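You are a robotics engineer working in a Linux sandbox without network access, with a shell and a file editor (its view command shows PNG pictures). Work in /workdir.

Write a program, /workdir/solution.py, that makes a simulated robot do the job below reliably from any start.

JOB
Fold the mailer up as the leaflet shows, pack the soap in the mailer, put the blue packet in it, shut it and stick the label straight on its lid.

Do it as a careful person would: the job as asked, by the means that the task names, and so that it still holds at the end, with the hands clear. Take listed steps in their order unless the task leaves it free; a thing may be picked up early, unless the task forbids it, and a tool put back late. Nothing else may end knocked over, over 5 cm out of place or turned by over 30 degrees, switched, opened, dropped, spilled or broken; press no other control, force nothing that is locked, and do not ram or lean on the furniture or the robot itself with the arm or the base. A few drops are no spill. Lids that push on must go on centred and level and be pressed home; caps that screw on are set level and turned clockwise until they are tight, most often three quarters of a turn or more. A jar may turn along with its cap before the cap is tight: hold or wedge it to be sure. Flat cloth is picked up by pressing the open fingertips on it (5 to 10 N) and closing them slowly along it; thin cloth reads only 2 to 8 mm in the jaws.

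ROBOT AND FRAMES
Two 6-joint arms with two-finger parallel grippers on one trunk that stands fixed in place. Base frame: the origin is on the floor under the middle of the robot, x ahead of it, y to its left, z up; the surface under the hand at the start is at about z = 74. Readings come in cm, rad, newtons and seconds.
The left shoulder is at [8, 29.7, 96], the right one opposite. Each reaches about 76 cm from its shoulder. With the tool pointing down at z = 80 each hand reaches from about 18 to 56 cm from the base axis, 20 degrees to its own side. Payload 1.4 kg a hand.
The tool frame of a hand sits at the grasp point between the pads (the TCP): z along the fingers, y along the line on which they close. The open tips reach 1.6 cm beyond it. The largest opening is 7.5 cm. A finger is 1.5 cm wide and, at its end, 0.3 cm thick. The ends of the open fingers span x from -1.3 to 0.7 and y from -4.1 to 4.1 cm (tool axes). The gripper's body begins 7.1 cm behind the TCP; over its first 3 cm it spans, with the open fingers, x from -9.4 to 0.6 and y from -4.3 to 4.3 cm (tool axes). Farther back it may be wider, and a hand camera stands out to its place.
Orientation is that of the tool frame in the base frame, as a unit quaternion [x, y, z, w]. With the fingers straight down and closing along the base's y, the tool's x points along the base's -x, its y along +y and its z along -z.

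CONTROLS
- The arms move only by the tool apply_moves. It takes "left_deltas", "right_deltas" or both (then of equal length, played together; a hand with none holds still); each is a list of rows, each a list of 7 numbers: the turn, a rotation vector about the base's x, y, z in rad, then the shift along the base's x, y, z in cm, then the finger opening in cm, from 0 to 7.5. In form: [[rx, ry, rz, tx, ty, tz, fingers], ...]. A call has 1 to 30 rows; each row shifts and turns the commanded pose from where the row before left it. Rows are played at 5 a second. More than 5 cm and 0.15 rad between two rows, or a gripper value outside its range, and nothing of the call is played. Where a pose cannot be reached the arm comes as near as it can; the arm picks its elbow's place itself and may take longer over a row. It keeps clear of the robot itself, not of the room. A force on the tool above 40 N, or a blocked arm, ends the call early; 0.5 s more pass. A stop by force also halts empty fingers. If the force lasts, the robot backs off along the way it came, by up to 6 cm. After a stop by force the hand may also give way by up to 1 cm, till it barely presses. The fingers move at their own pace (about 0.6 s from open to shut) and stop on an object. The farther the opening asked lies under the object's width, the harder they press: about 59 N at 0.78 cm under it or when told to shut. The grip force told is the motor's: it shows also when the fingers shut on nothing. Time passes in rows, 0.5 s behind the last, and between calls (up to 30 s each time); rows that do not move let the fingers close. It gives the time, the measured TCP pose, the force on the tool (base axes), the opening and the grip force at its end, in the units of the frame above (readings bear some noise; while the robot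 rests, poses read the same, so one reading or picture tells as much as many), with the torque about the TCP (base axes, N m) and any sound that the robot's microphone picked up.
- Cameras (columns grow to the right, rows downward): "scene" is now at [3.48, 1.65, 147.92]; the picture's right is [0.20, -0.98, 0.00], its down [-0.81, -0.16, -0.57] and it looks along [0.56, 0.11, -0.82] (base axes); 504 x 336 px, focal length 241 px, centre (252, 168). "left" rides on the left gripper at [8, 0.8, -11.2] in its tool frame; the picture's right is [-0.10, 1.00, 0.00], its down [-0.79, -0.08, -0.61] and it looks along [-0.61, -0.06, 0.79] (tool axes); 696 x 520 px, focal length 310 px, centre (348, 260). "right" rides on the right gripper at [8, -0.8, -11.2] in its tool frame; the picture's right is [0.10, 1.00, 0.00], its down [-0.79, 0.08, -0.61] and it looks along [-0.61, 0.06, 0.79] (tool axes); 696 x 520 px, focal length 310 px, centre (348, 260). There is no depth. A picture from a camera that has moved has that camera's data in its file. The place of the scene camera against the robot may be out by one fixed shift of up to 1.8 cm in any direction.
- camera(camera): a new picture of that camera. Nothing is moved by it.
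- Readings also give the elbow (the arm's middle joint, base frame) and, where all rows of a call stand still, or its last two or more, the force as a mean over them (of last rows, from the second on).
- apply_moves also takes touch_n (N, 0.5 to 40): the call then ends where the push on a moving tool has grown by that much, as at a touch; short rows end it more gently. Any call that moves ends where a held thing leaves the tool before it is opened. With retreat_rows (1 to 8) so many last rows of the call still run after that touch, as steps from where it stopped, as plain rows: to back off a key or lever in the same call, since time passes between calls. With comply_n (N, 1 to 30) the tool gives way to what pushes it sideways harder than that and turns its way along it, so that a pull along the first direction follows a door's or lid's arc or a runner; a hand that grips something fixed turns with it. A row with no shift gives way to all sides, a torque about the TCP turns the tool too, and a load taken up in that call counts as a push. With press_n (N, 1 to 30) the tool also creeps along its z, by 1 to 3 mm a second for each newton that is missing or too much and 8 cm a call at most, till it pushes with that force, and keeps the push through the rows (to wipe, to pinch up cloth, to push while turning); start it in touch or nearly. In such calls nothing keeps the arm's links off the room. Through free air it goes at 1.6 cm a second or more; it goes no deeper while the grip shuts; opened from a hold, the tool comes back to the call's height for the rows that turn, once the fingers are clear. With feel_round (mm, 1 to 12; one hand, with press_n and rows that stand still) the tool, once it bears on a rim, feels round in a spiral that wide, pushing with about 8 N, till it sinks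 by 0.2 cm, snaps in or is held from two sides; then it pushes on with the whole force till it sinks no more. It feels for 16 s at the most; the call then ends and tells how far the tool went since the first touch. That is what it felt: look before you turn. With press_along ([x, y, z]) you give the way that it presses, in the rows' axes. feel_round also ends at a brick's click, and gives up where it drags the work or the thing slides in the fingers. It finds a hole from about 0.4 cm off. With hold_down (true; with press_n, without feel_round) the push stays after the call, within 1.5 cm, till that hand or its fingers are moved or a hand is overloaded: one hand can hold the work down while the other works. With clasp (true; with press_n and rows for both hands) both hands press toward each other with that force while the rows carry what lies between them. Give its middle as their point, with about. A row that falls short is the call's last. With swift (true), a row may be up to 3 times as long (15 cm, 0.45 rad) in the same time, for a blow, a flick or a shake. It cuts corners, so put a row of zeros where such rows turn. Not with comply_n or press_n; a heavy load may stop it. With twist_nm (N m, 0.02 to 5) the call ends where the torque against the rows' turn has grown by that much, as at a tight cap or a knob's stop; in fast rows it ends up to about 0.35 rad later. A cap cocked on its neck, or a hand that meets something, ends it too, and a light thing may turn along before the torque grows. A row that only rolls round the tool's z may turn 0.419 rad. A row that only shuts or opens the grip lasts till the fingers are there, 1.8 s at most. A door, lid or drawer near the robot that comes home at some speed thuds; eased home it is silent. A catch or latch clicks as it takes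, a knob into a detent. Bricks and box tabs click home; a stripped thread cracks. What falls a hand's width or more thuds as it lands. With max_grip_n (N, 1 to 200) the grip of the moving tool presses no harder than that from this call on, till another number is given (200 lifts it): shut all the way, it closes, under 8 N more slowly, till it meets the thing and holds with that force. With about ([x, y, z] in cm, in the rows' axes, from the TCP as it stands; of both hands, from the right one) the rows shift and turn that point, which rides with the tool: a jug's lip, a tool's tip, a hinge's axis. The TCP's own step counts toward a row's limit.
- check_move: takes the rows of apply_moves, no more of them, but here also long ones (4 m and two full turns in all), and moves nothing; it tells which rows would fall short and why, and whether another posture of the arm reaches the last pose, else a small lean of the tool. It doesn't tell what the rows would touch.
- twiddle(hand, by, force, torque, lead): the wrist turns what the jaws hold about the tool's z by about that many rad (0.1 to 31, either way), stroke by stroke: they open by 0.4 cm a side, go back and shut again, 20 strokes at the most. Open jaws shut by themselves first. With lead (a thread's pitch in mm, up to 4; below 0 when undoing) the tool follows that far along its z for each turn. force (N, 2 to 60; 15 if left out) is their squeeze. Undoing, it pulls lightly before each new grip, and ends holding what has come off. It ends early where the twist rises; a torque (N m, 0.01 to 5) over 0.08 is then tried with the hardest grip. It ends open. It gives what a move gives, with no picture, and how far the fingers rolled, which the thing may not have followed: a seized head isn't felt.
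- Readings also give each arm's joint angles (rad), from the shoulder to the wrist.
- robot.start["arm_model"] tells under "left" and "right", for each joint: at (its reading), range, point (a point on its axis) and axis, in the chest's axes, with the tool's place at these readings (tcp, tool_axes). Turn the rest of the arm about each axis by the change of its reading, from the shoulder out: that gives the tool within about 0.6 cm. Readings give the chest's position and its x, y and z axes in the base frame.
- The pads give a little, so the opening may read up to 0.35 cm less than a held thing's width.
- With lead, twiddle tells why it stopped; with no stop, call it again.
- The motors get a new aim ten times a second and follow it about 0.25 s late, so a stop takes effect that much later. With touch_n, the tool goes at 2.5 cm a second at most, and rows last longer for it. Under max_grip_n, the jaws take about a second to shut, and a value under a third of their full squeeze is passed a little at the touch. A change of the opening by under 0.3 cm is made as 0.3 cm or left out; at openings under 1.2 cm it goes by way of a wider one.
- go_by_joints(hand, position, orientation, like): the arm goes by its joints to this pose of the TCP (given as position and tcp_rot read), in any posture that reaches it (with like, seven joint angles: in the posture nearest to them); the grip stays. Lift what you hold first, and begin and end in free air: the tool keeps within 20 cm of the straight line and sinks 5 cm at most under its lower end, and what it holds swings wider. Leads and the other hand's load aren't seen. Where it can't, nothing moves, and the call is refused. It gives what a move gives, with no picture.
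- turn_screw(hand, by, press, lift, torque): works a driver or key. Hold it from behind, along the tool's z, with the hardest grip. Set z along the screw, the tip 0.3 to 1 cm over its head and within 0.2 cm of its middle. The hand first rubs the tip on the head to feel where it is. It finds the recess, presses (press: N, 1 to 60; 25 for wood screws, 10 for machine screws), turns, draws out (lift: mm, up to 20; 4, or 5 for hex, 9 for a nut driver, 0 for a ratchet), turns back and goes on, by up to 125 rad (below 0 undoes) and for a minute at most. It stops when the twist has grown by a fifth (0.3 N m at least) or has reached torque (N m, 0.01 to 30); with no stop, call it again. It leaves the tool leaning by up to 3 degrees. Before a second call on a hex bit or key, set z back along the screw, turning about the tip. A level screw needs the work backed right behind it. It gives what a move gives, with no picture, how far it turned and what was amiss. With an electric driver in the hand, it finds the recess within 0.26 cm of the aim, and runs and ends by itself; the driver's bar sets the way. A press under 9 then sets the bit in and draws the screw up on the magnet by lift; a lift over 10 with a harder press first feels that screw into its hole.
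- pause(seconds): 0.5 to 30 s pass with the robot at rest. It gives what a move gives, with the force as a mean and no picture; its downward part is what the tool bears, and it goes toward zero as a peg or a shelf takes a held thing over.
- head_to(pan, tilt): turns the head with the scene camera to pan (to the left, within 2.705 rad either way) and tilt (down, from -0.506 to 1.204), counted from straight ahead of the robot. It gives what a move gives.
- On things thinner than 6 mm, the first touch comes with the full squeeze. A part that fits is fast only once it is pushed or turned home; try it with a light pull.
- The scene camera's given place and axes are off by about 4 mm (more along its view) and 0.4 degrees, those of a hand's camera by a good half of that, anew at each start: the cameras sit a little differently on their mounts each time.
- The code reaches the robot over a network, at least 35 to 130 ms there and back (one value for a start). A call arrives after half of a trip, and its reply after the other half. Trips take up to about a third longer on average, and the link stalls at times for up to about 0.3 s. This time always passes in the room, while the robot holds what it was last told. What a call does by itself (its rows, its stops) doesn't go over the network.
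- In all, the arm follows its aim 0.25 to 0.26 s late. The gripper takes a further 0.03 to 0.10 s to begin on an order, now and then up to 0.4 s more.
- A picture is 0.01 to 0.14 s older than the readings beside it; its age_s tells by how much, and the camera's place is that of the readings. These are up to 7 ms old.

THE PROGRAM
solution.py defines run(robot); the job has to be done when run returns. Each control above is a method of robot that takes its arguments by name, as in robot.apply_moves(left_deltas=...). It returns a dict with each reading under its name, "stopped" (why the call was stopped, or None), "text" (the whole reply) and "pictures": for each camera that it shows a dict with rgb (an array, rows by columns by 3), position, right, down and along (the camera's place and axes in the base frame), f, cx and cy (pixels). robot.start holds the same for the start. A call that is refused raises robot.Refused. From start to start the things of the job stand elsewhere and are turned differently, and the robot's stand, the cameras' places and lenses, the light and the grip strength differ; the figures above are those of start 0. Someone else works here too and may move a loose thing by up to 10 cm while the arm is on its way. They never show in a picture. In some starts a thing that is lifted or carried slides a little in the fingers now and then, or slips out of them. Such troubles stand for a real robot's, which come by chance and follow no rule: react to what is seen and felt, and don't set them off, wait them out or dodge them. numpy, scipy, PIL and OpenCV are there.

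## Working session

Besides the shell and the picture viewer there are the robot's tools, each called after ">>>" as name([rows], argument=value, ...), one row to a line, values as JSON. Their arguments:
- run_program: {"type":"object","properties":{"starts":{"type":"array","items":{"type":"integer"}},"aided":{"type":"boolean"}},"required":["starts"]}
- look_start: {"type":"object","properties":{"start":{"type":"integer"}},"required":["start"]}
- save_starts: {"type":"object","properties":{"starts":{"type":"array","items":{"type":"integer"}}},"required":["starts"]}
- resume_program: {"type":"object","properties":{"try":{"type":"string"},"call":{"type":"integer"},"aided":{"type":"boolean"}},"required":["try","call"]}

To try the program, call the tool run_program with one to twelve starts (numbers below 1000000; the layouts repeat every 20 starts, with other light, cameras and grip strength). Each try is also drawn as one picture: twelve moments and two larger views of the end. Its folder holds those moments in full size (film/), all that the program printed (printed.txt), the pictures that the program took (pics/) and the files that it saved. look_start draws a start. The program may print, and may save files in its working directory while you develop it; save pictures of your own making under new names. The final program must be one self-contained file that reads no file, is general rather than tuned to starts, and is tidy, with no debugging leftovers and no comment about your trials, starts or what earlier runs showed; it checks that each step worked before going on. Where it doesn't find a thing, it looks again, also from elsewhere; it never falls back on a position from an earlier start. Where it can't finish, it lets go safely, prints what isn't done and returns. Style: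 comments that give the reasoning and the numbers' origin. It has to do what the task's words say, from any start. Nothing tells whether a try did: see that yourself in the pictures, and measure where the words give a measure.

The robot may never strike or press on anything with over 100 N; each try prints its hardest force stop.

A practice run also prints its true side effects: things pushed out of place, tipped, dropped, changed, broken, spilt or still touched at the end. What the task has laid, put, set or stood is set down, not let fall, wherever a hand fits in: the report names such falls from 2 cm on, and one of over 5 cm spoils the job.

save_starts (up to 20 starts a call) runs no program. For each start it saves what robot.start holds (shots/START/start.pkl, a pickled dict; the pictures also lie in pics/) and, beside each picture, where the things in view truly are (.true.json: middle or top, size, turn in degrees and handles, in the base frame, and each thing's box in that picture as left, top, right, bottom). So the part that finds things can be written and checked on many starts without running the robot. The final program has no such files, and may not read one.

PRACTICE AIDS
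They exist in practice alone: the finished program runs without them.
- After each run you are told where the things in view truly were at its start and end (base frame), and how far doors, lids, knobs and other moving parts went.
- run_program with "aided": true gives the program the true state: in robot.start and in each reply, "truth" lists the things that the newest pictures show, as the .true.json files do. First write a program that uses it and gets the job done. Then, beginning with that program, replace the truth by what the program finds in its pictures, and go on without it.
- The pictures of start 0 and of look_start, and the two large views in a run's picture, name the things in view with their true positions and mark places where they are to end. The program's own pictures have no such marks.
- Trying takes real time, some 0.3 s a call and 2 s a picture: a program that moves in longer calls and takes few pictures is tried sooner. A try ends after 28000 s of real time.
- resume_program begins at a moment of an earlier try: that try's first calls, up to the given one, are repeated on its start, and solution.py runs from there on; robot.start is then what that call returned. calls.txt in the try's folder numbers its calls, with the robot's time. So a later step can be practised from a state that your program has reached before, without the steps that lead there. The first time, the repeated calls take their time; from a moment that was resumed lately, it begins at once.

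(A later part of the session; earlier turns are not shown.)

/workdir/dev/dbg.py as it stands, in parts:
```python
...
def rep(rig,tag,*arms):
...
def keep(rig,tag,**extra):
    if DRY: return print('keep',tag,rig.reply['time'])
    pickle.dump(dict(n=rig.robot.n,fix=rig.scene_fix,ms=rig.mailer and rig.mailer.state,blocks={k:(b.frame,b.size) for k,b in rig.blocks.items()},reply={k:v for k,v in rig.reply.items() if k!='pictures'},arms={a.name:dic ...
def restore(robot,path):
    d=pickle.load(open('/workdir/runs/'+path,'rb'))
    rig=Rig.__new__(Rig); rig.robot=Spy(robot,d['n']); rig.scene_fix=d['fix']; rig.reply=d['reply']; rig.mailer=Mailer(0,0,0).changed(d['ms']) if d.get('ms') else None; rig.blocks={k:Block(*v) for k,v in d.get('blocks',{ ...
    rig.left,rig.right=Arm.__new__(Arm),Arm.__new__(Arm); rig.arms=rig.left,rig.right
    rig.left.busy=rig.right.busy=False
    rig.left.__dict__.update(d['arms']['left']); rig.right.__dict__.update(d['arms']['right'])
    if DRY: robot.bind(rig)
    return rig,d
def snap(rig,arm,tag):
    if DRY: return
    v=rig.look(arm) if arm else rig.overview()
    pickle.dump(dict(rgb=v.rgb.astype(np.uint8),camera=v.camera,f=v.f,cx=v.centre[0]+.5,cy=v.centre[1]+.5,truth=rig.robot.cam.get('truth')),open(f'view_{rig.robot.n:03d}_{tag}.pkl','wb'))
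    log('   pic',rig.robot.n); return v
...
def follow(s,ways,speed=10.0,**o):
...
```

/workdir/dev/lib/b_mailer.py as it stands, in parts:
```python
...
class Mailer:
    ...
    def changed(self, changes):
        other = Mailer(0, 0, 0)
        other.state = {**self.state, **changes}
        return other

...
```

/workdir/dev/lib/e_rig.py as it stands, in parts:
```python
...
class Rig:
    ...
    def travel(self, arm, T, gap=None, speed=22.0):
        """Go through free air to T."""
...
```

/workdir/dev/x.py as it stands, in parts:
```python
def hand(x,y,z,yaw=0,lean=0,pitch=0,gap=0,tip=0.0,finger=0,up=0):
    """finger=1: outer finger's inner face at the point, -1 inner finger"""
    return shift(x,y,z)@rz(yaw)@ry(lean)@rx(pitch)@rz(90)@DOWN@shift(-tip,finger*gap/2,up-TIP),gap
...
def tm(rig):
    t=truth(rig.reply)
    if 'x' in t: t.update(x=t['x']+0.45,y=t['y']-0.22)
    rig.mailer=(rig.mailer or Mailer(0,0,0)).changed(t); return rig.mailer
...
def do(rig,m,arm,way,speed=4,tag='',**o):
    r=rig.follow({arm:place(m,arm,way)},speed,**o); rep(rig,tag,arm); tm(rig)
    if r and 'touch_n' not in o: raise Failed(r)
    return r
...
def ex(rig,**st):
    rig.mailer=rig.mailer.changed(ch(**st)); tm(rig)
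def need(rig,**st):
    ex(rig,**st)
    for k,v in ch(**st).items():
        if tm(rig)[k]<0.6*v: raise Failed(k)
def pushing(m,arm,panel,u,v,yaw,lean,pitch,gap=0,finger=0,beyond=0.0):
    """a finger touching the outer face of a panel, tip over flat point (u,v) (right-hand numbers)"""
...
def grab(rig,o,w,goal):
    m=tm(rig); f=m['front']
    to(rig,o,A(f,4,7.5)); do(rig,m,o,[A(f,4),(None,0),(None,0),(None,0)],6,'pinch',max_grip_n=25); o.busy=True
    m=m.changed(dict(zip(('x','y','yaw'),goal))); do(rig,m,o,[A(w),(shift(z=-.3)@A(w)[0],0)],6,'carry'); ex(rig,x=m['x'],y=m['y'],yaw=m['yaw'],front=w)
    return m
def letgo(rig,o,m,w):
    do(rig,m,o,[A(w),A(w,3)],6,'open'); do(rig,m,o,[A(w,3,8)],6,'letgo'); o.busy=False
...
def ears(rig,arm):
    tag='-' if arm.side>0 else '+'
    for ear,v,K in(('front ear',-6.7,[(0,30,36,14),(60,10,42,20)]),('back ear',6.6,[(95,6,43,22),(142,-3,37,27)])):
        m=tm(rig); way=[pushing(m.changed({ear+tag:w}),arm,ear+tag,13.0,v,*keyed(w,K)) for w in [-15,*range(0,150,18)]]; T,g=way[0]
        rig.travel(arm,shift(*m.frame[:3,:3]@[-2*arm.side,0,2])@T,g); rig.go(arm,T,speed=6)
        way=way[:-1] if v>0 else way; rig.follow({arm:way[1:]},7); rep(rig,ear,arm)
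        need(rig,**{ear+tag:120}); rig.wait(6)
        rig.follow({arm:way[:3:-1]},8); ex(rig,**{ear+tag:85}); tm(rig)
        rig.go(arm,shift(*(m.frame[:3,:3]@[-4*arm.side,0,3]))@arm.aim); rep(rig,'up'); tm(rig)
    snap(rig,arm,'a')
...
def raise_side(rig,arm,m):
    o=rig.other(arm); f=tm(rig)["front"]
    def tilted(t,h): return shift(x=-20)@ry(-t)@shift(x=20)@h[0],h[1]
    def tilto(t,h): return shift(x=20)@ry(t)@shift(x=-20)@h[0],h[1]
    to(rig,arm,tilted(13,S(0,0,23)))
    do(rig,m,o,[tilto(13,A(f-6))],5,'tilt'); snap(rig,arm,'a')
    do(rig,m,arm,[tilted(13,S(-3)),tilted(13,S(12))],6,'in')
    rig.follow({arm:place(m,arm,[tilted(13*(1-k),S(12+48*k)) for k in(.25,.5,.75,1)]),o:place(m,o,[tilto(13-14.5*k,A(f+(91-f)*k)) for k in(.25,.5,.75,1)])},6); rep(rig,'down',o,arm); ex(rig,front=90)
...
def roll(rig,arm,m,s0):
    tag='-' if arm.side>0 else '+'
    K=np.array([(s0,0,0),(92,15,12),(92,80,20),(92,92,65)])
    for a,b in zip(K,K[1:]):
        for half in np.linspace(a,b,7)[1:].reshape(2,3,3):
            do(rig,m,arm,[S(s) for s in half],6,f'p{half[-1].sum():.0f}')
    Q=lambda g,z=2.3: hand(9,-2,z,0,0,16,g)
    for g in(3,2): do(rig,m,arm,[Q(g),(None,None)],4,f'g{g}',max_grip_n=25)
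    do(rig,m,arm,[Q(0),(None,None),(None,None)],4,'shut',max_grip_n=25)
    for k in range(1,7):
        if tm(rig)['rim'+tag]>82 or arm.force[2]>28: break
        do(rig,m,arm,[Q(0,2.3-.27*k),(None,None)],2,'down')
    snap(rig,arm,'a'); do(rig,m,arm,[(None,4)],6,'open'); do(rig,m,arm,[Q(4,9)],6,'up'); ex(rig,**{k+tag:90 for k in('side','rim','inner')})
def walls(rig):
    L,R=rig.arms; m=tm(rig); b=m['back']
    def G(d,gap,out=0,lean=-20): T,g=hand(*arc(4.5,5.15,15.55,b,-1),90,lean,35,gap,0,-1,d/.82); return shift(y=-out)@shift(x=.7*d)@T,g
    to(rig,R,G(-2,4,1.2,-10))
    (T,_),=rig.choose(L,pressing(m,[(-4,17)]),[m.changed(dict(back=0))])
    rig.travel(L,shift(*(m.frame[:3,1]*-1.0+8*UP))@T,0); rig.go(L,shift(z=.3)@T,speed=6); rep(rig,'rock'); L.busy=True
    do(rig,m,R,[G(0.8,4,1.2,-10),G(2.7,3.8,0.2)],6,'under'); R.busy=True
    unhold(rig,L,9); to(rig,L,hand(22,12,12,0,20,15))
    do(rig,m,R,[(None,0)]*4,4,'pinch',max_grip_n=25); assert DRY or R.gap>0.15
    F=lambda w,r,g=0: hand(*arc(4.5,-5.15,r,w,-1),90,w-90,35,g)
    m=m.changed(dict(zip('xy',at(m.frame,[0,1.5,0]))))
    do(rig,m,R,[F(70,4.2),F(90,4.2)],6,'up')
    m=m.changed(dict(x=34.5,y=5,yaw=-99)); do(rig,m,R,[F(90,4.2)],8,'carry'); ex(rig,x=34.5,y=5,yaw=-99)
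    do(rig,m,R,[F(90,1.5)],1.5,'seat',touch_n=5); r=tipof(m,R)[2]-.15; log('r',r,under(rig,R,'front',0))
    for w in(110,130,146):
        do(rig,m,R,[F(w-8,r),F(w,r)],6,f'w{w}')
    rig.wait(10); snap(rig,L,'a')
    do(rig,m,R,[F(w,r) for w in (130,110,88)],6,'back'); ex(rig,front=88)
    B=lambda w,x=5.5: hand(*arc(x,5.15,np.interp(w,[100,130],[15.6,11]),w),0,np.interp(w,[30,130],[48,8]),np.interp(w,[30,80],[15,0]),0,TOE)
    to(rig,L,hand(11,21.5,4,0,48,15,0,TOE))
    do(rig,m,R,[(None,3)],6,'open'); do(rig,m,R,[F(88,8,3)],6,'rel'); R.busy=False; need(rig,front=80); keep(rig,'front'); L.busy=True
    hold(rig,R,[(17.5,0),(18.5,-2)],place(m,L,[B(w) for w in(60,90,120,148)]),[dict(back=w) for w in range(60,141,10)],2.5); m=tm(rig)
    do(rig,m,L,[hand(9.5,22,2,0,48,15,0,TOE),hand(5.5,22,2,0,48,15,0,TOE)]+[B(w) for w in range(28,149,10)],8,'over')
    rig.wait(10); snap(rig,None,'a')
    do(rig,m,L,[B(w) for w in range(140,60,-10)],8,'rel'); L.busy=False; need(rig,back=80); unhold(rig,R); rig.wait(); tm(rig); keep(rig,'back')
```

```bash
cd /workdir; cat dev/lib/c_vision.py; cat dev/e_walls.py; cat dev/off.py dev/o4.py dev/vv.py dev/sheet.py; cat runs/040_start3/log.txt | cut -c1-220 | tail -70
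```

```text
# --------------------------------------------------------------------------- seeing

class View:
    """A picture together with the pose of the camera that took it."""

    def __init__(self, picture, camera):
        self.rgb = np.asarray(picture["rgb"], np.float32)
        self.camera = camera
        self.f = picture["f"]
        self.centre = np.array([picture["cx"], picture["cy"]]) - 0.5
        self.soft = cv2.GaussianBlur(self.rgb, (0, 0), 0.8)
        # Card is redder than it is green, the table top the other way round, and greys are
        # neither. Dividing by the brightness takes shadows out.
        red, green = self.soft[..., 0], self.soft[..., 1]
        self.hue = (red - green) / (red + green + 20)
        self.warmth = red - self.soft[..., 2]

    def pixels(self, points, camera=None):
        p = at(inv(self.camera if camera is None else camera), points)
        return p[..., :2] / np.maximum(p[..., 2:], 0.1) * self.f + self.centre

    def on_level(self, pixels, z):
        """Where the rays through these pixels meet the level plane at height z."""
        flat = (np.asarray(pixels, float) - self.centre) / self.f
        rays = np.concatenate([flat, np.ones_like(flat[..., :1])], -1) @ self.camera[:3, :3].T
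        return self.camera[:3, 3] + rays * (z - self.camera[2, 3]) / np.minimum(rays[..., 2:], -1e-3)

    def sample(self, image, pixels):
        return map_coordinates(image, [pixels[..., 1], pixels[..., 0]], order=1, cval=np.nan)

    def top_view(self, image, z):
        """An image laid onto the level plane z, over the map of the table."""
        uv = self.pixels(np.dstack([MAP_XY, np.full(MAP_XY.shape[:2], z)])).astype(np.float32)
        return cv2.remap(image, uv[..., 0], uv[..., 1], cv2.INTER_LINEAR)


CARD_HUE, TABLE_HUE = 0.035, -0.05      # card reads about 0.10, the table about -0.12
MAP_STEP, MAP_ORIGIN = 0.4, np.array([-10.0, -70.0])
MAP_XY = np.dstack(np.meshgrid(np.arange(250), np.arange(350))) * MAP_STEP + MAP_ORIGIN


def find_blank(view):
    """Match the flat blank's shape to the card-coloured part of a top view."""
    hue = view.top_view(view.hue, TABLE + CARD)
    votes = ((hue > CARD_HUE) & (hue < 0.25)).astype(np.float32) - (hue < TABLE_HUE)
    half = int(29 / MAP_STEP)
    votes = cv2.copyMakeBorder(votes, half, half, half, half, cv2.BORDER_CONSTANT, value=0)
    best = (0.0, None)
    for yaw in range(-180, 180, 3):
        shape = np.zeros((2 * half + 1,) * 2, np.float32)
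        for _, _, outline in PANELS.values():
            corners = outline @ rz(yaw)[:2, :2].T / MAP_STEP + half
            cv2.fillPoly(shape, [np.round(corners).astype(np.int32)], 1.0)
        # Only a band along the outline counts: card within it, table without.
        band = np.ones((11, 11))
        pattern = 2 * shape - cv2.erode(shape, band) - cv2.dilate(shape, band)
        _, score, _, place = cv2.minMaxLoc(cv2.matchTemplate(votes, pattern, cv2.TM_CCORR))
        score /= np.abs(pattern).sum()
        if score > best[0]:
            best = (score, Mailer(*(MAP_ORIGIN + MAP_STEP * np.array(place)), yaw))
    return best[1] if best[0] > 0.45 else None


def _edge_samples():
    """For each panel, points 6 mm apart along its outline and their outward normals."""
    samples = {}
    for name, (_, _, outline) in PANELS.items():
        points, normals = [], []
        for a, b in zip(outline, np.roll(outline, -1, 0)):
            count = int(np.linalg.norm(b - a) / 0.6)
            if count > 1:
                points += [a + (b - a) * (k + 0.5) / count for k in range(count)]
                normals += [unit([b[1] - a[1], a[0] - b[0], 0])] * count
        samples[name] = np.c_[points, np.zeros(len(points))], np.array(normals)
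    return samples


EDGE_SAMPLES = _edge_samples()


class Outline:
    """The mailer's outline against the table in one view, paired with edges in the picture."""

    def __init__(self, view, mailer, reach):
        self.view = view
        placed = mailer.placements()
        cover = np.zeros(view.hue.shape, np.uint8)
        names, points, inner, outer, along = [], [], [], [], []
        for index, (name, T) in enumerate(placed.items()):
            # The cut edges are dark, so what shows is the outline of the face toward the camera.
            face = CARD if at(inv(T), view.camera[:3, 3])[2] > 0 else 0.0
            outline = PANELS[name][2]
            corners = view.pixels(at(T, np.c_[outline, np.full(len(outline), face)]))
            cv2.fillPoly(cover, [np.round(corners.clip(-9e3, 9e3)).astype(np.int32)], 1)
            p, n = EDGE_SAMPLES[name]
            p = p + [0, 0, face]
            names += [index] * len(p)
            points.append(p)
            inner.append(at(T, p))
            outer.append(at(T, p + 0.02 * n))
            along.append(at(T, p + 0.02 * np.cross(UP, n)))
        uv = view.pixels(np.vstack(inner))
        normal = unit(view.pixels(np.vstack(along)) - uv)[:, ::-1] * [1, -1]
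        normal *= np.sign(((view.pixels(np.vstack(outer)) - uv) * normal).sum(1))[:, None]
        free = view.sample(cover.astype(np.float32), uv + 3 * normal) == 0
        uv, normal = uv[free], normal[free]

        # Along each normal, take the steepest fall in warmth that has card within and table without.
        offsets = np.arange(-reach - 7, reach + 7.1, 0.5)
        line = uv[:, None] + offsets[:, None] * normal[:, None]
        warmth, hue = view.sample(view.warmth, line), view.sample(view.hue, line)
        fall = np.nan_to_num(np.roll(warmth, 1, 1) - np.roll(warmth, -1, 1))
        fits = (np.roll(hue, 6, 1) > CARD_HUE) & (
            np.fmin(np.roll(hue, -7, 1), np.roll(hue, -14, 1)) < TABLE_HUE)
        score = fall * fits * (np.abs(offsets) <= reach)
        rows, k = np.arange(len(uv)), score.argmax(1)
        a, b, c = fall[rows, k - 1], fall[rows, k], fall[rows, k + 1]
        fine = np.clip(0.25 * (a - c) / np.minimum(a - 2 * b + c, -1e-6), -0.5, 0.5)
        found = score[rows, k] > 3
        self.panel = np.array(names)[free][found]
        self.points = np.vstack(points)[free][found]
        self.normal = normal[found]
        self.seen = (uv + normal * (offsets[k] + fine)[:, None])[found]

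    def misses(self, mailer, camera=None):
        """Pixels between each outline point and the edge that it was paired with."""
        T = np.array(list(mailer.placements().values()))[self.panel]
        points = np.einsum("nij,nj->ni", T[:, :3, :3], self.points) + T[:, :3, 3]
        return ((self.view.pixels(points, camera) - self.seen) * self.normal).sum(1)


def soften(misses, scale):
    """Residuals whose squares grow only slowly beyond scale, so wrong pairs do little harm."""
    return np.sign(misses) * np.sqrt(np.log1p((misses / scale) ** 2))


def locate_camera(view, mailer, reaches):
    """Move view.camera until the known mailer fits the picture.

    Returns how well each direction of the pose is pinned down (a weight matrix), or None.
    """
    for reach in reaches:
        outline, start, scale = Outline(view, mailer, reach), view.camera, max(0.5, reach / 6)
        fit = least_squares(lambda v: np.r_[soften(outline.misses(mailer, start @ twist(v)), scale),
                                            v * [0.5, 0.5, 0.5, 0.2, 0.2, 0.2]],
                            np.zeros(6), max_nfev=12)
        view.camera = start @ twist(fit.x)
    good = np.abs(outline.misses(mailer)) < 0.7
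    if good.sum() < 70 or good.mean() < 0.75:
        return None
    # The arm repeats its pose to about 0.4 mm and 0.08 degrees, however sharp the picture is.
    spread = np.linalg.inv(fit.jac.T @ fit.jac) + np.diag([0.04] * 3 + [0.08] * 3) ** 2
    return np.linalg.cholesky(np.linalg.inv(spread)).T


def fit_mailer(views, mailer, spreads, reaches=(16, 8, 4, 3)):
    """Adjust the parts of the mailer's state named in spreads (their likely errors) to the views.

    Returns the new state and, for each panel, how many of its outline points agree with it.
    """
    keys = list(spreads)
    scales = np.array([spreads[k] for k in keys])
    start = np.array([mailer[k] for k in keys])
    v = np.zeros(len(keys))

    def state(v):
        return mailer.changed(dict(zip(keys, start + v * scales)))

    for reach in reaches:
        outlines, scale = [Outline(view, state(v), reach) for view in views], max(1.0, reach / 4)
        v = least_squares(lambda v: np.concatenate(
            [soften(o.misses(state(v)), scale) for o in outlines] + [0.7 * v]), v, max_nfev=10).x
    agreeing = np.concatenate([o.panel[np.abs(o.misses(state(v))) < 2] for o in outlines])
    return state(v), dict(zip(PANELS, np.bincount(agreeing, minlength=len(PANELS))))


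def run(robot):
    rig,d=restore(robot,'021_start3/keep_drag.pkl'); L,R=rig.arms; m=tm(rig); blocks3(rig)
    for a in rig.arms: unhold(rig,a)
    drag(rig,(33.5,5,-60),(9.5,5))
    for _ in range(3):
        m=tm(rig)
        H=flift(rig,L,shift(7.72,22.9),'tuck','back',(10,25,34),lambda w:hold(rig,R,[(3,0.5),(5,0)],w,[dict(back=65)],7,30)); ex(rig,back=24)
        U=lambda d,z,w=0: H(d+1,z+1.09,w,42,12+0.4*w,TOE,0,1.5)
        do(rig,m,L,[U(1.5,1),U(1,.15),U(-1.3,.15)],6,'in'); log(under(rig,L,'tuck',1))
        do(rig,m,L,[U(-1.3,.15,w) for w in range(10,71,10)],7,'up'); log(under(rig,L,'tuck',1))
        do(rig,m,L,[U(-1.3,.15,w) for w in (58,46,34,22)]+[U(1.5,0,22),U(3,0,28)],6,'down')
        if tm(rig)['back']>8: break
    need(rig,back=12); m=tm(rig); b=m['back']
    unhold(rig,R,6); keep(rig,'lid')
    def G(d,gap): T,g=hand(*arc(6,5.15,15.55,b,-1),90,-20,15,gap,0,-1,d); return shift(y=-.3)@T,g
    to(rig,R,G(-2,5))
    (T,_),=rig.choose(L,pressing(m,[(-4,17)]),[m.changed(dict(back=0))])
    rig.travel(L,shift(z=8)@T,0); rig.go(L,shift(z=.3)@T,speed=6); rep(rig,'rock'); L.busy=True; snap(rig,R,'a')
    do(rig,m,R,[G(2.9,4.5),G(2.9,3.5)],6,'under'); R.busy=True
    unhold(rig,L,9)
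    do(rig,m,R,[(None,0)]*6,4,'pinch',max_grip_n=25); snap(rig,R,'a')
    A=lambda w,g=0,r=2.3: hand(*arc(6,-5.15,r,w,-1),90,w-90,15,g)
    m=m.changed(dict(zip('xy',at(m.frame,[0,G(2.9,3.5)[0][1,3]-A(70)[0][1,3],0]))))
    m0=tm(rig); m=m.changed(dict(zip('xy',at(m.frame,[0,1.5,0]))))
    do(rig,m,R,[A(70),A(88)],6,'up'); log(under(rig,R,'front',0),m['x'],m['y']); ex(rig,front=88)
    A=lambda w: hand(*arc(6,-5.15,np.interp(w,[90,125],[2.3,4.0]),w,-1),90,-5,np.interp(w,[90,120],[15,22]),np.interp(w,[90,105],[2.5,4]),0,-1)
    hold(rig,L,[(2,1),(4,1),(6,1),(7.5,3)],place(m,R,[A(w) for w in(90,110,148)])); m=tm(rig)
    for w in(100,115,130,140,148):
        do(rig,m,R,[A(w-7),A(w)],4,f'w{w}')
    rig.wait(20); snap(rig,L,'a')
    do(rig,m,R,[A(w) for w in range(140,60,-10)]+[(shift(z=5)@A(70)[0],3)],6,'rel'); R.busy=False; need(rig,front=80); unhold(rig,L,7); keep(rig,'front'); m=tm(rig)
    B=lambda w,x=5.5: hand(*arc(x,5.15,15.6,w),0,np.interp(w,[30,130],[48,8]),np.interp(w,[30,80],[15,0]),0,TOE)
    to(rig,L,hand(11,21.5,4,0,48,15,0,TOE)); hold(rig,R,[(17.5,0),(18.5,-2)],place(m,L,[B(w) for w in(60,90,120,148)]),[dict(back=w) for w in range(60,141,10)],2.5); m=tm(rig)
    do(rig,m,L,[hand(9.5,22,2,0,48,15,0,TOE),hand(5.5,22,2,0,48,15,0,TOE)],6,'in')
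    for w in(30,45,60,90,120,140,148):
        do(rig,m,L,[B(w-9),B(w)],7,f'w{w}')
    rig.wait(20); snap(rig,None,'a')
    do(rig,m,L,[B(w) for w in range(140,60,-10)],8,'rel'); need(rig,back=80); unhold(rig,R); snap(rig,None,'a'); rig.wait(); tm(rig); keep(rig,'back')
    drag(rig,(37,5,-90),(18,0)); snap(rig,None,'a'); rig.wait(); tm(rig); keep(rig,'walls')
import sys;sys.path.insert(0,'/workdir')
from solution import *
class FR: start=None; Refused=Exception
rig,d=restore(FR,'021_start3/keep_drag.pkl'); L,R=rig.arms
for a in rig.arms: a.error=np.zeros(15)
def put(arm,h):
    T,g=place(rig.mailer,arm,[h])[0] if h else (rig.rest_pose(arm),0); arm.reading=arm.to_reading(T); arm.command=arm.reading.copy(); arm.gap=arm.gap_command=g
def chk(tag,arm,h,n=4,skip=(),**st):
    old=rig.mailer; rig.mailer=old.changed(ch(**st)); print(tag,near(rig,arm,*place(old,arm,[h])[0],n,skip)); rig.mailer=old
def ch(**st):
    o={}
    for k,v in st.items():
        k=k.replace('fe','front ear').replace('be','back ear').replace('P','+').replace('M','-')
        for kk in ([k] if k in PANELS or k in('x','y','yaw') else [k+'+',k+'-']): o[kk]=v
    return o
def setm(x,y,yaw,**st): rig.mailer=Mailer(x,y,yaw).changed(ch(**st))
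setm(30,4,-80); put(L,None); put(R,None)
from o1 import *
def lever(m,arm,ear,T,g):
    B=arm_balls(arm,T,g); d=panel_gaps(m,B)[ear]; p=at(inv(m.placements()[ear]),B[d<d.min()+0.15,:3]); k=np.argmin((np.abs(p[:,0])-8.98)/(np.abs(p[:,1])-5.15))
    return abs(p[k,0])-8.98,abs(p[k,1])-5.15
KW=[0,50,95,142]
def score(p,show=False,least=-9):
    worst=9; P=p.reshape(-1,3); tot=0
    for b,x,arm in((85,39,R),):
        setm(x,5,-90,back=b,front=80,be=85*int(sys.argv[2])); tag='+' if arm is R else '-'
        rig.blocks=dict(feeder=Block(on_table(x,5-35,0),(40,12,7.5))); out=[]
        for w in (60,75,45,90,142,120,105,-15,0,15,30,52,67,82,97,112,130):
            m=rig.mailer.changed({'front ear'+tag:w}); o=[np.interp(w,KW,P[:,i]) for i in range(3)]
            T,g=pushing(m,arm,'front ear'+tag,13.0,-6.6,*o); r=room(arm,T,g,m.changed({'front ear'+tag:max(w,0)}),('front ear'+tag,))
            B=arm_balls(arm,T,g); r=min(r,((B[:,2]-B[:,3]).min()-74.3+1,'low'))
            a,h=lever(m,arm,'front ear'+tag,T,g)
            if 0<=w<=45 or w>=120: r=min(r,(1.5+3*(0.7-h/a),'lever'))
            out.append((w,f'{w}:{r[0]:.1f}{ab(r[1])[:4]} {h/a:.1f}|')); worst=min(worst,r[0]); tot+=min(r[0],1.5)
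            if worst+0.7<least: return -9
        if show: print(*[s for _,s in sorted(out)])
    return worst+tot/50-0.002*np.abs(np.diff(P,axis=0)).sum()
rng=np.random.default_rng(int(sys.argv[1]))
p=np.array([[30,36,14,20,36,25,10,33,35,10,30,40],[30,36,14,45,25,25,60,10,30,70,0,30]][int(sys.argv[1])],float); s=score(p)
for k in range(700):
    q=p+rng.normal(size=12)*([8,4,4]*4)*(rng.random(12)<.3); t=score(q,least=s)
    if t>s: p,s=q,t
print(p.round().reshape(-1,3).tolist(),s); score(p,True)
import sys;sys.path.insert(0,'/workdir')
from solution import *
import glob
from PIL import Image
def lv(run,n,start=''):
    f=sorted(glob.glob(f'/workdir/runs/{run:03d}_*{start}/view_{n:03d}*' if isinstance(n,int) else f'/workdir/runs/{run:03d}_*{start}/view_*{n}.pkl'))[0]
    return lf(f)
def lf(f):
    d=pickle.load(open(f,'rb')); v=View(d,d['camera']); v.truth=truth(dict(truth=d['truth'] or [])); v.things={t['name']:t for t in d['truth'] or []}; v.file=f; return v
def sv(im,n='a'): Image.fromarray(np.clip(im,0,255).astype(np.uint8)).save(f'/workdir/v/{n}.png')
import sys,glob,os
from PIL import Image,ImageDraw
# usage: sheet.py run out cols scale [names...]   (hand pictures are turned upright)
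run=glob.glob(f'/workdir/runs/{int(sys.argv[1]):03d}_*')[0]; out=sys.argv[2]; cols=int(sys.argv[3]); sc=float(sys.argv[4])
fs=[]
for n in sys.argv[5:]: fs+=sorted(glob.glob(f'{run}/pics/{n}*.png'))
if not sys.argv[5:]: fs=[f for f in sorted(glob.glob(f'{run}/pics/*.png')) if '/000_' not in f]
ims=[Image.open(f) for f in fs]
w=int(max(i.width for i in ims)*sc);h=int(max(i.height for i in ims)*sc)
W=Image.new('RGB',(w*cols,h*((len(fs)+cols-1)//cols)))
for i,(f,im) in enumerate(zip(fs,ims)):
    if 'scene' not in f: im=im.rotate(180)
    k=min(w/im.width,h/im.height); im=im.resize((int(im.width*k),int(im.height*k)),Image.LANCZOS)
    ImageDraw.Draw(im).text((3,3),os.path.basename(f),fill=(255,255,0)); W.paste(im,(w*(i%cols),h*(i//cols)))
W.save('/workdir/v/'+out+'.png'); print([os.path.basename(f) for f in fs])
241 carry r:e[0.6,0.5,0.4] 2.5 F[2,1,1] g0.28 | x=34.9 y=5.6 yaw=-98
243 seat r:e[0.0,0.0,0.0] 0.0 F[0,0,2] g0.28 | tilt=0 z=0.1 front=87 stopped in row 9 (right hand): the force on the tool changed by as muc
r 3.13 [ 3.61 -8.8  -0.07  4.85 -7.87 -0.09]
245 w110 r:e[0.5,0.4,0.1] 1.9 F[0,-1,3] g0.28 | front=106
247 w130 r:e[0.1,0.1,0.1] 1.1 F[-2,0,2] g0.28 | front=128
249 w146 r:e[-0.0,0.2,0.7] 1.4 F[-1,0,5] g0.29 | tilt=4 front=141 fe+=-6 fe-=-6
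   pic 115
264 back r:e[0.0,0.2,0.1] 0.7 F[0,-1,1] g0.27 | x=34.3 y=5.2 tilt=0 front=88 fe+=-1 fe-=-1
269 open r:e[-0.2,0.0,-0.0] 0.7 F[1,0,0] g2.97 | tilt=14 z=1.2 front=84
271 rel r:e[-0.2,0.0,-0.1] 0.4 F[0,1,-1] g2.97 | x=33.6 yaw=-101 tilt=22 z=2.0 front=80
KEEP front call 119
284 press r:e[-0.2,-0.0,-0.3] 0.7 F[1,-3,26] g2.58 | x=33.1 tilt=0 z=0.1
292 over l:e[0.4,-0.2,0.3] 0.8 F[2,0,3] g0.0 | lid=15 be+=-3 back=138
   pic 127
306 rel l:e[0.0,-0.2,0.2] 1.1 F[-2,0,1] g0.0 | lid=1 be+=-1 back=82
308 unhold |
KEEP back call 130
320 pinch r:e[0.1,-0.2,0.0] 0.6 F[0,0,4] g0.26 |
322 carry r:e[0.1,-0.2,0.2] 0.9 F[-2,-1,6] g0.26 | x=38.7 y=4.2 yaw=-90 front=84 back=87
332 front ear l:e[0.3,0.0,0.1] 1.4 F[2,0,0] g0.0 | x=39.2 fe-=144 back=81
341 up | fe-=85
351 back ear l:e[0.3,0.8,-0.3] 2.8 F[1,4,-1] g0.0 | x=39.6 y=3.6 yaw=-94 be-=103 wing-=7 back=87
360 up | yaw=-92 be-=60 wing-=1
   pic 147
362 open r:e[0.3,-0.3,-0.0] 1.0 F[1,0,-1] g2.96 |
363 letgo r:e[0.1,-0.2,0.0] 0.7 F[0,0,0] g2.96 |
374 pinch l:e[-0.1,0.2,0.1] 0.6 F[-1,0,1] g0.27 | back=81
376 carry l:e[0.3,-0.0,0.3] 1.1 F[-3,4,7] g0.27 | x=39.1 y=4.2 yaw=-90
386 front ear r:e[0.2,-0.3,-0.1] 0.8 F[1,-1,-1] g0.0 | fe+=138
396 up | fe+=81
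403 back ear r:e[0.3,-0.8,-0.5] 2.7 F[1,-2,-2] g0.0 | x=39.6 y=4.6 yaw=-87 be+=104 wing+=4 back=83
413 up | be+=60 wing+=1
   pic 165
KEEP ears call 165
417 tilt l:e[-0.2,0.2,-0.1] 0.4 F[0,0,-1] g0.27 | x=38.4 y=5.0 yaw=-89 tilt=12 z=4.0 front=74 side-=2 back=80
   pic 168
419 in r:e[0.2,-0.2,-0.2] 0.9 F[1,-1,-1] g0.0 | inner+=3 rim+=4 side+=8
422 down l:e[-0.1,-0.0,0.4] 1.2 F[-1,4,12] g0.27 r:e[0.2,-0.4,-0.1] 0.9 F[-1,-3,1] g1.09 | y=4.1 tilt=0 z=-0.1 inner+=9 front=91 rim+=10 side+=47 fe+=87 be+=68 back=69
426 raised r:e[0.1,-0.3,0.1] 0.7 F[-1,1,1] g0.68 | inner+=1 rim+=1 side+=41 be+=63
432 nudge | wing+=6 be+=59 back=91 side+=4 fe+=85
436 nudged | wing+=2 back=82
KEEP nudged call 174
442 p77 r:e[0.1,-0.2,-0.0] 0.6 F[0,0,0] g2.9 | fe+=81 side+=14
444 p119 r:e[0.2,-0.2,0.1] 0.6 F[-1,-1,1] g6.5 |
445 p156 r:e[0.2,-0.2,0.1] 0.6 F[1,0,0] g6.5 |
446 p192 r:e[0.1,-0.3,0.2] 0.6 F[-1,0,1] g6.5 |
447 p220 r:e[0.2,-0.2,-0.0] 0.6 F[0,0,1] g5.7 |
449 p249 r:e[0.2,-0.2,-0.0] 0.5 F[-1,-1,1] g4.5 |
450 g3 r:e[0.1,-0.3,-0.1] 0.5 F[-1,-1,0] g2.96 |
451 g2 r:e[0.2,-0.3,-0.0] 0.6 F[0,1,1] g2.16 |
453 shut r:e[0.2,-0.1,-0.1] 0.5 F[-1,-2,1] g0.24 | fe+=90 side+=19
454 down r:e[0.1,-0.1,0.1] 0.4 F[0,-1,3] g0.24 |
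455 down r:e[0.1,-0.2,0.4] 0.4 F[1,0,9] g0.24 |
456 down r:e[0.2,-0.2,0.5] 0.4 F[-2,-2,15] g0.24 |
458 down r:e[0.2,-0.2,0.7] 0.5 F[-2,-1,17] g0.24 |
458 down r:e[0.2,-0.1,0.9] 0.6 F[-2,-2,22] g0.24 |
460 down r:e[0.1,-0.2,1.1] 0.5 F[-4,-2,28] g0.24 |
   pic 191
461 open r:e[0.0,-0.3,0.2] 0.3 F[0,-1,3] g4.04 | fe+=81 side+=9
463 up r:e[0.0,-0.1,-0.2] 0.1 F[-1,0,-1] g4.04 | side+=13
464 open l:e[-0.2,0.1,-0.0] 0.4 F[0,0,0] g2.97 | front=85 side+=19
466 letgo l:e[-0.0,0.1,-0.2] 0.4 F[0,1,0] g2.97 |
KEEP side1 call 195
    to(rig,R,S(35)); roll(rig,R,m,35); letgo(rig,L,m,88); keep(rig,'side1'); need(rig,rimP=90)
                                                                             ~~~~^^^^^^^^^^^^^
  File "solution.py", line 1011, in need
    if tm(rig)[k]<0.6*v: raise Failed(k)
                         ^^^^^^^^^^^^^^^
<run_path>.Failed: rim+
```

View /workdir/start0/pics/000_scene.png

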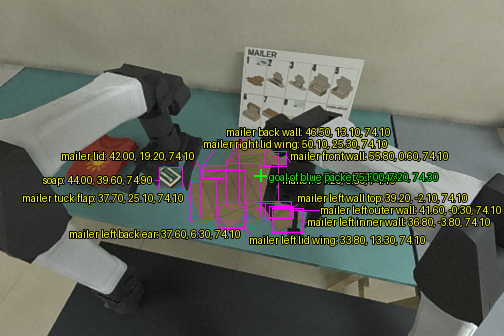

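```bash
cd /workdir; python3 - <<'E'
s=open('dev/x.py').read()
s=s.replace("""(('front ear',-6.7,[(0,30,36,14),(60,10,42,20)]),('back ear',6.6,[(95,6,43,22),(142,-3,37,27)]))""","""(('back ear',6.5,[(0,10,42,0),(50,3,34,29),(95,-4,33,32),(142,-4,29,39)]),('front ear',-6.6,[(0,34,33,21),(50,33,18,21),(95,35,10,40),(142,70,10,40)]))""")
s=s.replace("way=way[:-1] if v>0 else way; rig.follow","rig.follow")
a=s.index("    Q=lambda g,z=2.3"); b=s.index("def walls")
s=s[:a]+'''    for g in(3,2): do(rig,m,arm,[Q(g),(None,None)],4,f'g{g}',max_grip_n=25)
def Q(g,z=2.3): return hand(9,-2,z,0,0,16,g)
def click(rig,arm,m):
    tag='-' if arm.side>0 else '+'
    do(rig,m,arm,[Q(0),(None,None),(None,None)],4,'shut',max_grip_n=25)
    for k in range(1,7):
        if tm(rig)['rim'+tag]>86 or arm.force[2]>24: break
        do(rig,m,arm,[Q(0,2.3-.27*k),(None,None)],2,'down')
    snap(rig,arm,'a'); return tm(rig)['rim'+tag]>82
def leave(rig,arm,m):
    tag='-' if arm.side>0 else '+'
    do(rig,m,arm,[(None,4)],6,'open'); do(rig,m,arm,[Q(4,9)],6,'up'); ex(rig,**{k+tag:90 for k in('side','rim','inner')})
'''+s[b:]
open('dev/x.py','w').write(s)
E
cat > dev/e.py <<'E'
@guarded
def run(robot):
    rig,d=restore(robot,'040_start3/keep_back.pkl'); L,R=rig.arms
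    m=grab(rig,R,84,(39,4,-90)); ears(rig,L); letgo(rig,R,m,84)
    m=grab(rig,L,84,(39,4,-90)); ears(rig,R); keep(rig,'ears')
    raise_side(rig,R,m); roll(rig,R,m,60); keep(rig,'rolled'); R.busy=True
    ok=click(rig,R,m)
    if not ok: do(rig,m,R,[(None,2)],4,'open'); do(rig,m,R,[Q(2)],4,'open')
    letgo(rig,L,m,88)
    if not ok:
        way=[pushing(m.changed(dict(back=w,lid=0)),L,'wing-',10.5,16,0,40,5) for w in(62,80,96)]
        rig.travel(L,*way[0]); rig.follow({L:way[1:]},5); rep(rig,'nudge',L); click(rig,R,m); rig.follow({L:way[1::-1]},3); rep(rig,'nudged')
    leave(rig,R,m); keep(rig,'side1'); need(rig,rimP=90)
    m=grab(rig,R,88,(39,4,-90)); raise_side(rig,L,m); roll(rig,L,m,60); click(rig,L,m); leave(rig,L,m); letgo(rig,R,m,88); keep(rig,'side2')
E
dev/dry
```

```text
keep ears 98
keep rolled 117
keep side1 150
keep side2 189
```

>>> resume_program(try="040_start3", call=130, aided=true)

```text
start 3: the program ran to its end; ended at 479 s after 73 calls; force stops 0; side effects: pk box right side is still touched; pk box right inner is still touched; pk box front is still touched; picture: runs/041_start3/film.png
truly, at the start (base frame, cm): mailer middle [37.1, 0.1, 74.1], turned -84.0 degrees; soap middle [57.1, 25.3, 74.9], turned -99.0 degrees; mailer inside top [37.5, 0.1, 74.3], turned -84.0 degrees; blue packet middle [35.8, 36.7, 74.8], turned -66.0 degrees; label middle [54.3, -26.1, 81.5], turned -86.0 degrees; mailer right front ear middle [30.6, -11.9, 74.1], turned to -0.0 degrees (shut 90.0, open 0.0); mailer right outer wall middle [38.3, -11.8, 74.1], turned to -0.0 degrees (shut 90.0, open 0.0); mailer front wall middle [29.3, -0.7, 74.1], turned to 0.0 degrees (shut 90.0, open 0.0); mailer right wall top middle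 [38.7, -14.8, 74.1], turned to -0.0 degrees (shut 90.0, open 0.0); mailer right inner wall middle [39.0, -17.7, 74.1], turned to 0.0 degrees (shut 90.0, open 0.0); mailer right back ear middle [45.9, -10.2, 74.1], turned to 0.0 degrees (shut 90.0, open 0.0); mailer left inner wall middle [35.2, 17.9, 74.1], turned to -0.0 degrees (shut 90.0, open 0.0); mailer back wall middle [44.8, 0.9, 74.1], turned to -0.0 degrees (shut 90.0, open 0.0); mailer left wall top middle [35.5, 15.0, 74.1], turned to -0.0 degrees (shut 90.0, open 0.0); mailer left outer wall middle [35.8, 12.0, 74.1], turned to -0.0 degrees (shut 90.0, open 0.0); mailer left front ear middle [28.3, 10.4, 74.1], turned to -0.0 degrees (shut 90.0, open 0.0)
truly, at the end (base frame, cm): mailer middle [37.6, 2.6, 81.1], turned -88.0 degrees; soap middle [57.1, 25.3, 74.9], turned -99.0 degrees; mailer inside top [38.0, 2.6, 81.1], turned -88.0 degrees; blue packet middle [35.8, 36.7, 74.8], turned -66.0 degrees; label middle [54.3, -26.1, 81.5], turned -86.0 degrees; mailer right front ear middle [35.6, -6.3, 85.2], turned to 88.8 degrees (shut 90.0, open 0.0); mailer right outer wall middle [38.6, -6.7, 84.3], turned to 86.1 degrees (shut 90.0, open 0.0); mailer right inner wall middle [39.0, -4.6, 85.4], turned to 97.4 degrees (shut 90.0, open 0.0); mailer right wall top middle [39.5, -6.5, 87.1], turned to 42.3 degrees (shut 90.0, open 0.0); mailer left lid wing middle [46.5, 13.5, 88.4], turned to 1.4 degrees (shut 90.0, open 0.0); mailer right back ear middle [41.9, -6.2, 83.5], turned to 88.6 degrees (shut 90.0, open 0.0); mailer front wall middle [33.2, 2.7, 85.1], turned to 84.2 degrees (shut 90.0, open 0.0); mailer left back ear middle [41.3, 12.1, 82.2], turned to 81.8 degrees (shut 90.0, open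 0.0); mailer back wall middle [43.7, 2.8, 82.1], turned to 81.3 degrees (shut 90.0, open 0.0); mailer right lid wing middle [47.2, -6.7, 89.7], turned to 0.0 degrees (shut 90.0, open 0.0); mailer lid middle [46.9, 3.4, 89.0], turned to 0.8 degrees (shut 90.0, open 0.0)
truly, parts that move: mailer right front ear turns from 90 (shut) to 0 (open) degrees: -0 at the start, -11.7 to 142.5 on the way, 88.8 at the end; mailer right outer wall turns from 90 (shut) to 0 (open) degrees: -0 at the start, -0 to 90.6 on the way, 86.1 at the end; mailer front wall turns from 90 (shut) to 0 (open) degrees: 0 at the start, 0 to 142 on the way, 84.2 at the end; mailer right wall top turns from 90 (shut) to 0 (open) degrees: -0 at the start, -0.2 to 66.6 on the way, 42.3 at the end; mailer right inner wall turns from 90 (shut) to 0 (open) degrees: 0 at the start, 0 to 123.4 on the way, 97.4 at the end; mailer right back ear turns from 90 (shut) to 0 (open) degrees: 0 at the start, -8.3 to 140.4 on the way, 88.6 at the end; mailer left inner wall turns from 90 (shut) to 0 (open) degrees: -0 at the start, -0.1 to 0.6 on the way, 0.6 at the end; mailer back wall turns from 90 (shut) to 0 (open) degrees: -0 at the start, -0 to 140.1 on the way, 81.3 at the end
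```

```bash
cd /workdir; dev/lg 200 190
```

```text
runs/041_start3
320 pinch r:e[0.1,-0.2,-0.1] 0.7 F[-1,0,1] g0.24 | x=33.3 y=5.3 yaw=-102 front=80 back=81
322 carry r:e[0.1,-0.3,0.1] 0.5 F[-2,-2,3] g0.25 | x=38.8 y=4.1 yaw=-90 front=84 back=88
330 back ear l:e[-0.2,0.0,-0.1] 1.6 F[-1,0,0] g0.0 | be-=140 back=77
340 up | be-=82
352 front ear l:e[0.3,-0.1,0.2] 1.4 F[0,0,0] g0.0 | x=39.3 fe-=141
363 up | fe-=83
   pic 146
364 open r:e[0.2,-0.2,-0.0] 0.8 F[0,0,-1] g3.05 |
366 letgo r:e[0.1,-0.1,-0.1] 0.7 F[0,-1,0] g3.05 |
375 pinch l:e[0.0,-0.1,0.2] 0.6 F[1,-1,0] g0.27 |
376 carry l:e[0.3,-0.3,0.5] 1.6 F[-2,3,12] g0.28 |
388 back ear r:e[-0.2,-0.2,-0.1] 0.6 F[-2,-1,1] g0.0 | be+=140 back=75
398 up | be+=82
410 front ear r:e[-0.0,-0.1,-0.1] 1.0 F[0,-1,-1] g0.0 | fe+=142
421 up | fe+=84
   pic 165
KEEP ears call 165
425 tilt l:e[-0.0,0.0,0.1] 1.1 F[0,-1,-1] g0.27 | x=38.6 y=4.9 tilt=12 z=3.8 front=72 side-=2
   pic 168
427 in r:e[-0.1,-0.0,-0.4] 0.7 F[1,-1,-1] g0.0 | inner+=4 rim+=5 side+=9
430 down l:e[-0.0,-0.2,0.5] 0.8 F[-1,4,10] g0.28 r:e[-0.2,-0.1,-0.2] 0.6 F[-2,-2,1] g1.09 | y=4.1 tilt=0 z=-0.1 inner+=8 front=91 rim+=9 side+=49 fe+=87
431 p90 r:e[-0.2,-0.1,-0.1] 0.5 F[-1,0,0] g4.27 | side+=74
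433 p119 r:e[-0.2,-0.3,-0.0] 0.9 F[0,-2,1] g6.42 | inner+=12 rim+=15 fe+=90 side+=90 be+=90
434 p156 r:e[-0.2,-0.4,-0.1] 1.0 F[-1,-3,1] g6.42 | rim+=53 be+=94
435 p192 r:e[-0.2,-0.0,0.0] 0.4 F[0,0,2] g6.43 | rim+=67 inner+=38 be+=98
436 p220 r:e[-0.1,0.5,0.0] 1.3 F[0,-1,2] g5.55 | inner+=62 rim+=64 be+=95
438 p249 r:e[0.1,0.8,-0.0] 1.9 F[0,2,1] g4.44 | inner+=82 side+=88 rim+=61 be+=89
439 g3 r:e[0.0,0.5,-0.2] 1.2 F[2,1,0] g2.99 | inner+=96 rim+=57
441 g2 r:e[-0.0,0.3,-0.2] 0.8 F[0,-1,0] g2.16 | inner+=109 rim+=53
KEEP rolled call 178
442 shut r:e[-0.0,0.1,-0.2] 0.5 F[0,-2,0] g1.52 | inner+=117 side+=90
444 down r:e[-0.1,-0.1,-0.0] 0.6 F[0,-3,2] g0.95 | inner+=123 back=77
445 down r:e[-0.1,-0.2,0.2] 0.5 F[0,-1,6] g0.89 | rim+=56
446 down r:e[-0.1,-0.2,0.4] 0.5 F[0,-1,14] g0.88 |
448 down r:e[-0.1,-0.2,0.6] 0.9 F[-2,-4,18] g0.86 | inner+=121
449 down r:e[-0.1,-0.3,0.8] 0.9 F[-4,-4,24] g0.86 | rim+=58
450 down r:e[-0.1,-0.2,1.0] 1.2 F[-3,-4,27] g0.86 | back=79
   pic 186
451 open r:e[0.0,0.2,-0.0] 0.1 F[-1,1,2] g1.97 | inner+=116 rim+=52
452 open r:e[-0.1,0.2,-0.3] 0.4 F[-1,0,-1] g1.97 |
453 open l:e[-0.0,-0.3,0.1] 0.6 F[1,0,0] g2.98 | front=86
455 letgo l:e[0.3,-0.3,0.1] 0.5 F[0,0,0] g2.98 |
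463 nudge l:e[0.2,-0.2,0.1] 0.7 F[1,1,0] g0.0 | x=37.6 yaw=-82 tilt=2
465 shut r:e[-0.5,-0.0,-0.2] 2.0 F[0,1,0] g0.85 | yaw=-87 wing-=5 inner+=121 rim+=59 lid=5
466 down r:e[-0.5,-0.0,0.0] 2.0 F[-2,1,4] g0.85 |
468 down r:e[-0.6,-0.0,0.2] 2.2 F[-1,0,9] g0.84 |
469 down r:e[-0.6,-0.1,0.5] 2.3 F[-3,0,14] g0.84 | back=81
470 down r:e[-0.6,-0.1,0.6] 2.4 F[-2,-2,18] g0.84 |
471 down r:e[-0.5,-0.1,0.8] 2.3 F[-1,-1,20] g0.85 | lid=7
472 down r:e[-0.5,-0.1,1.0] 2.4 F[-4,-3,26] g0.85 |
   pic 200
475 nudged | tilt=0 wing-=1 lid=1
477 open r:e[-0.3,0.0,-0.0] 0.6 F[2,0,2] g3.98 | x=38.3 y=3.0 side+=87 inner+=99 rim+=43
479 up r:e[-0.4,-0.0,-0.3] 0.8 F[0,0,-2] g4.0 | x=37.6 y=2.6 tilt=17 z=7.0 front=84
KEEP side1 call 203
    leave(rig,R,m); keep(rig,'side1'); need(rig,rimP=90)
                                       ~~~~^^^^^^^^^^^^^
  File "solution.py", line 1011, in need
    if tm(rig)[k]<0.6*v: raise Failed(k)
                         ^^^^^^^^^^^^^^^
<run_path>.Failed: rim+
```

```bash
cd /workdir; ls runs/041_start3/pics; python3 dev/sheet.py 41 a 2 0.9
```

```text
187_left.json
187_left.png
208_right.json
208_right.png
212_right.json
212_right.png
231_right.json
231_right.png
246_right.json
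246_right.png
['187_left.png', '208_right.png', '212_right.png', '231_right.png', '246_right.png']
```

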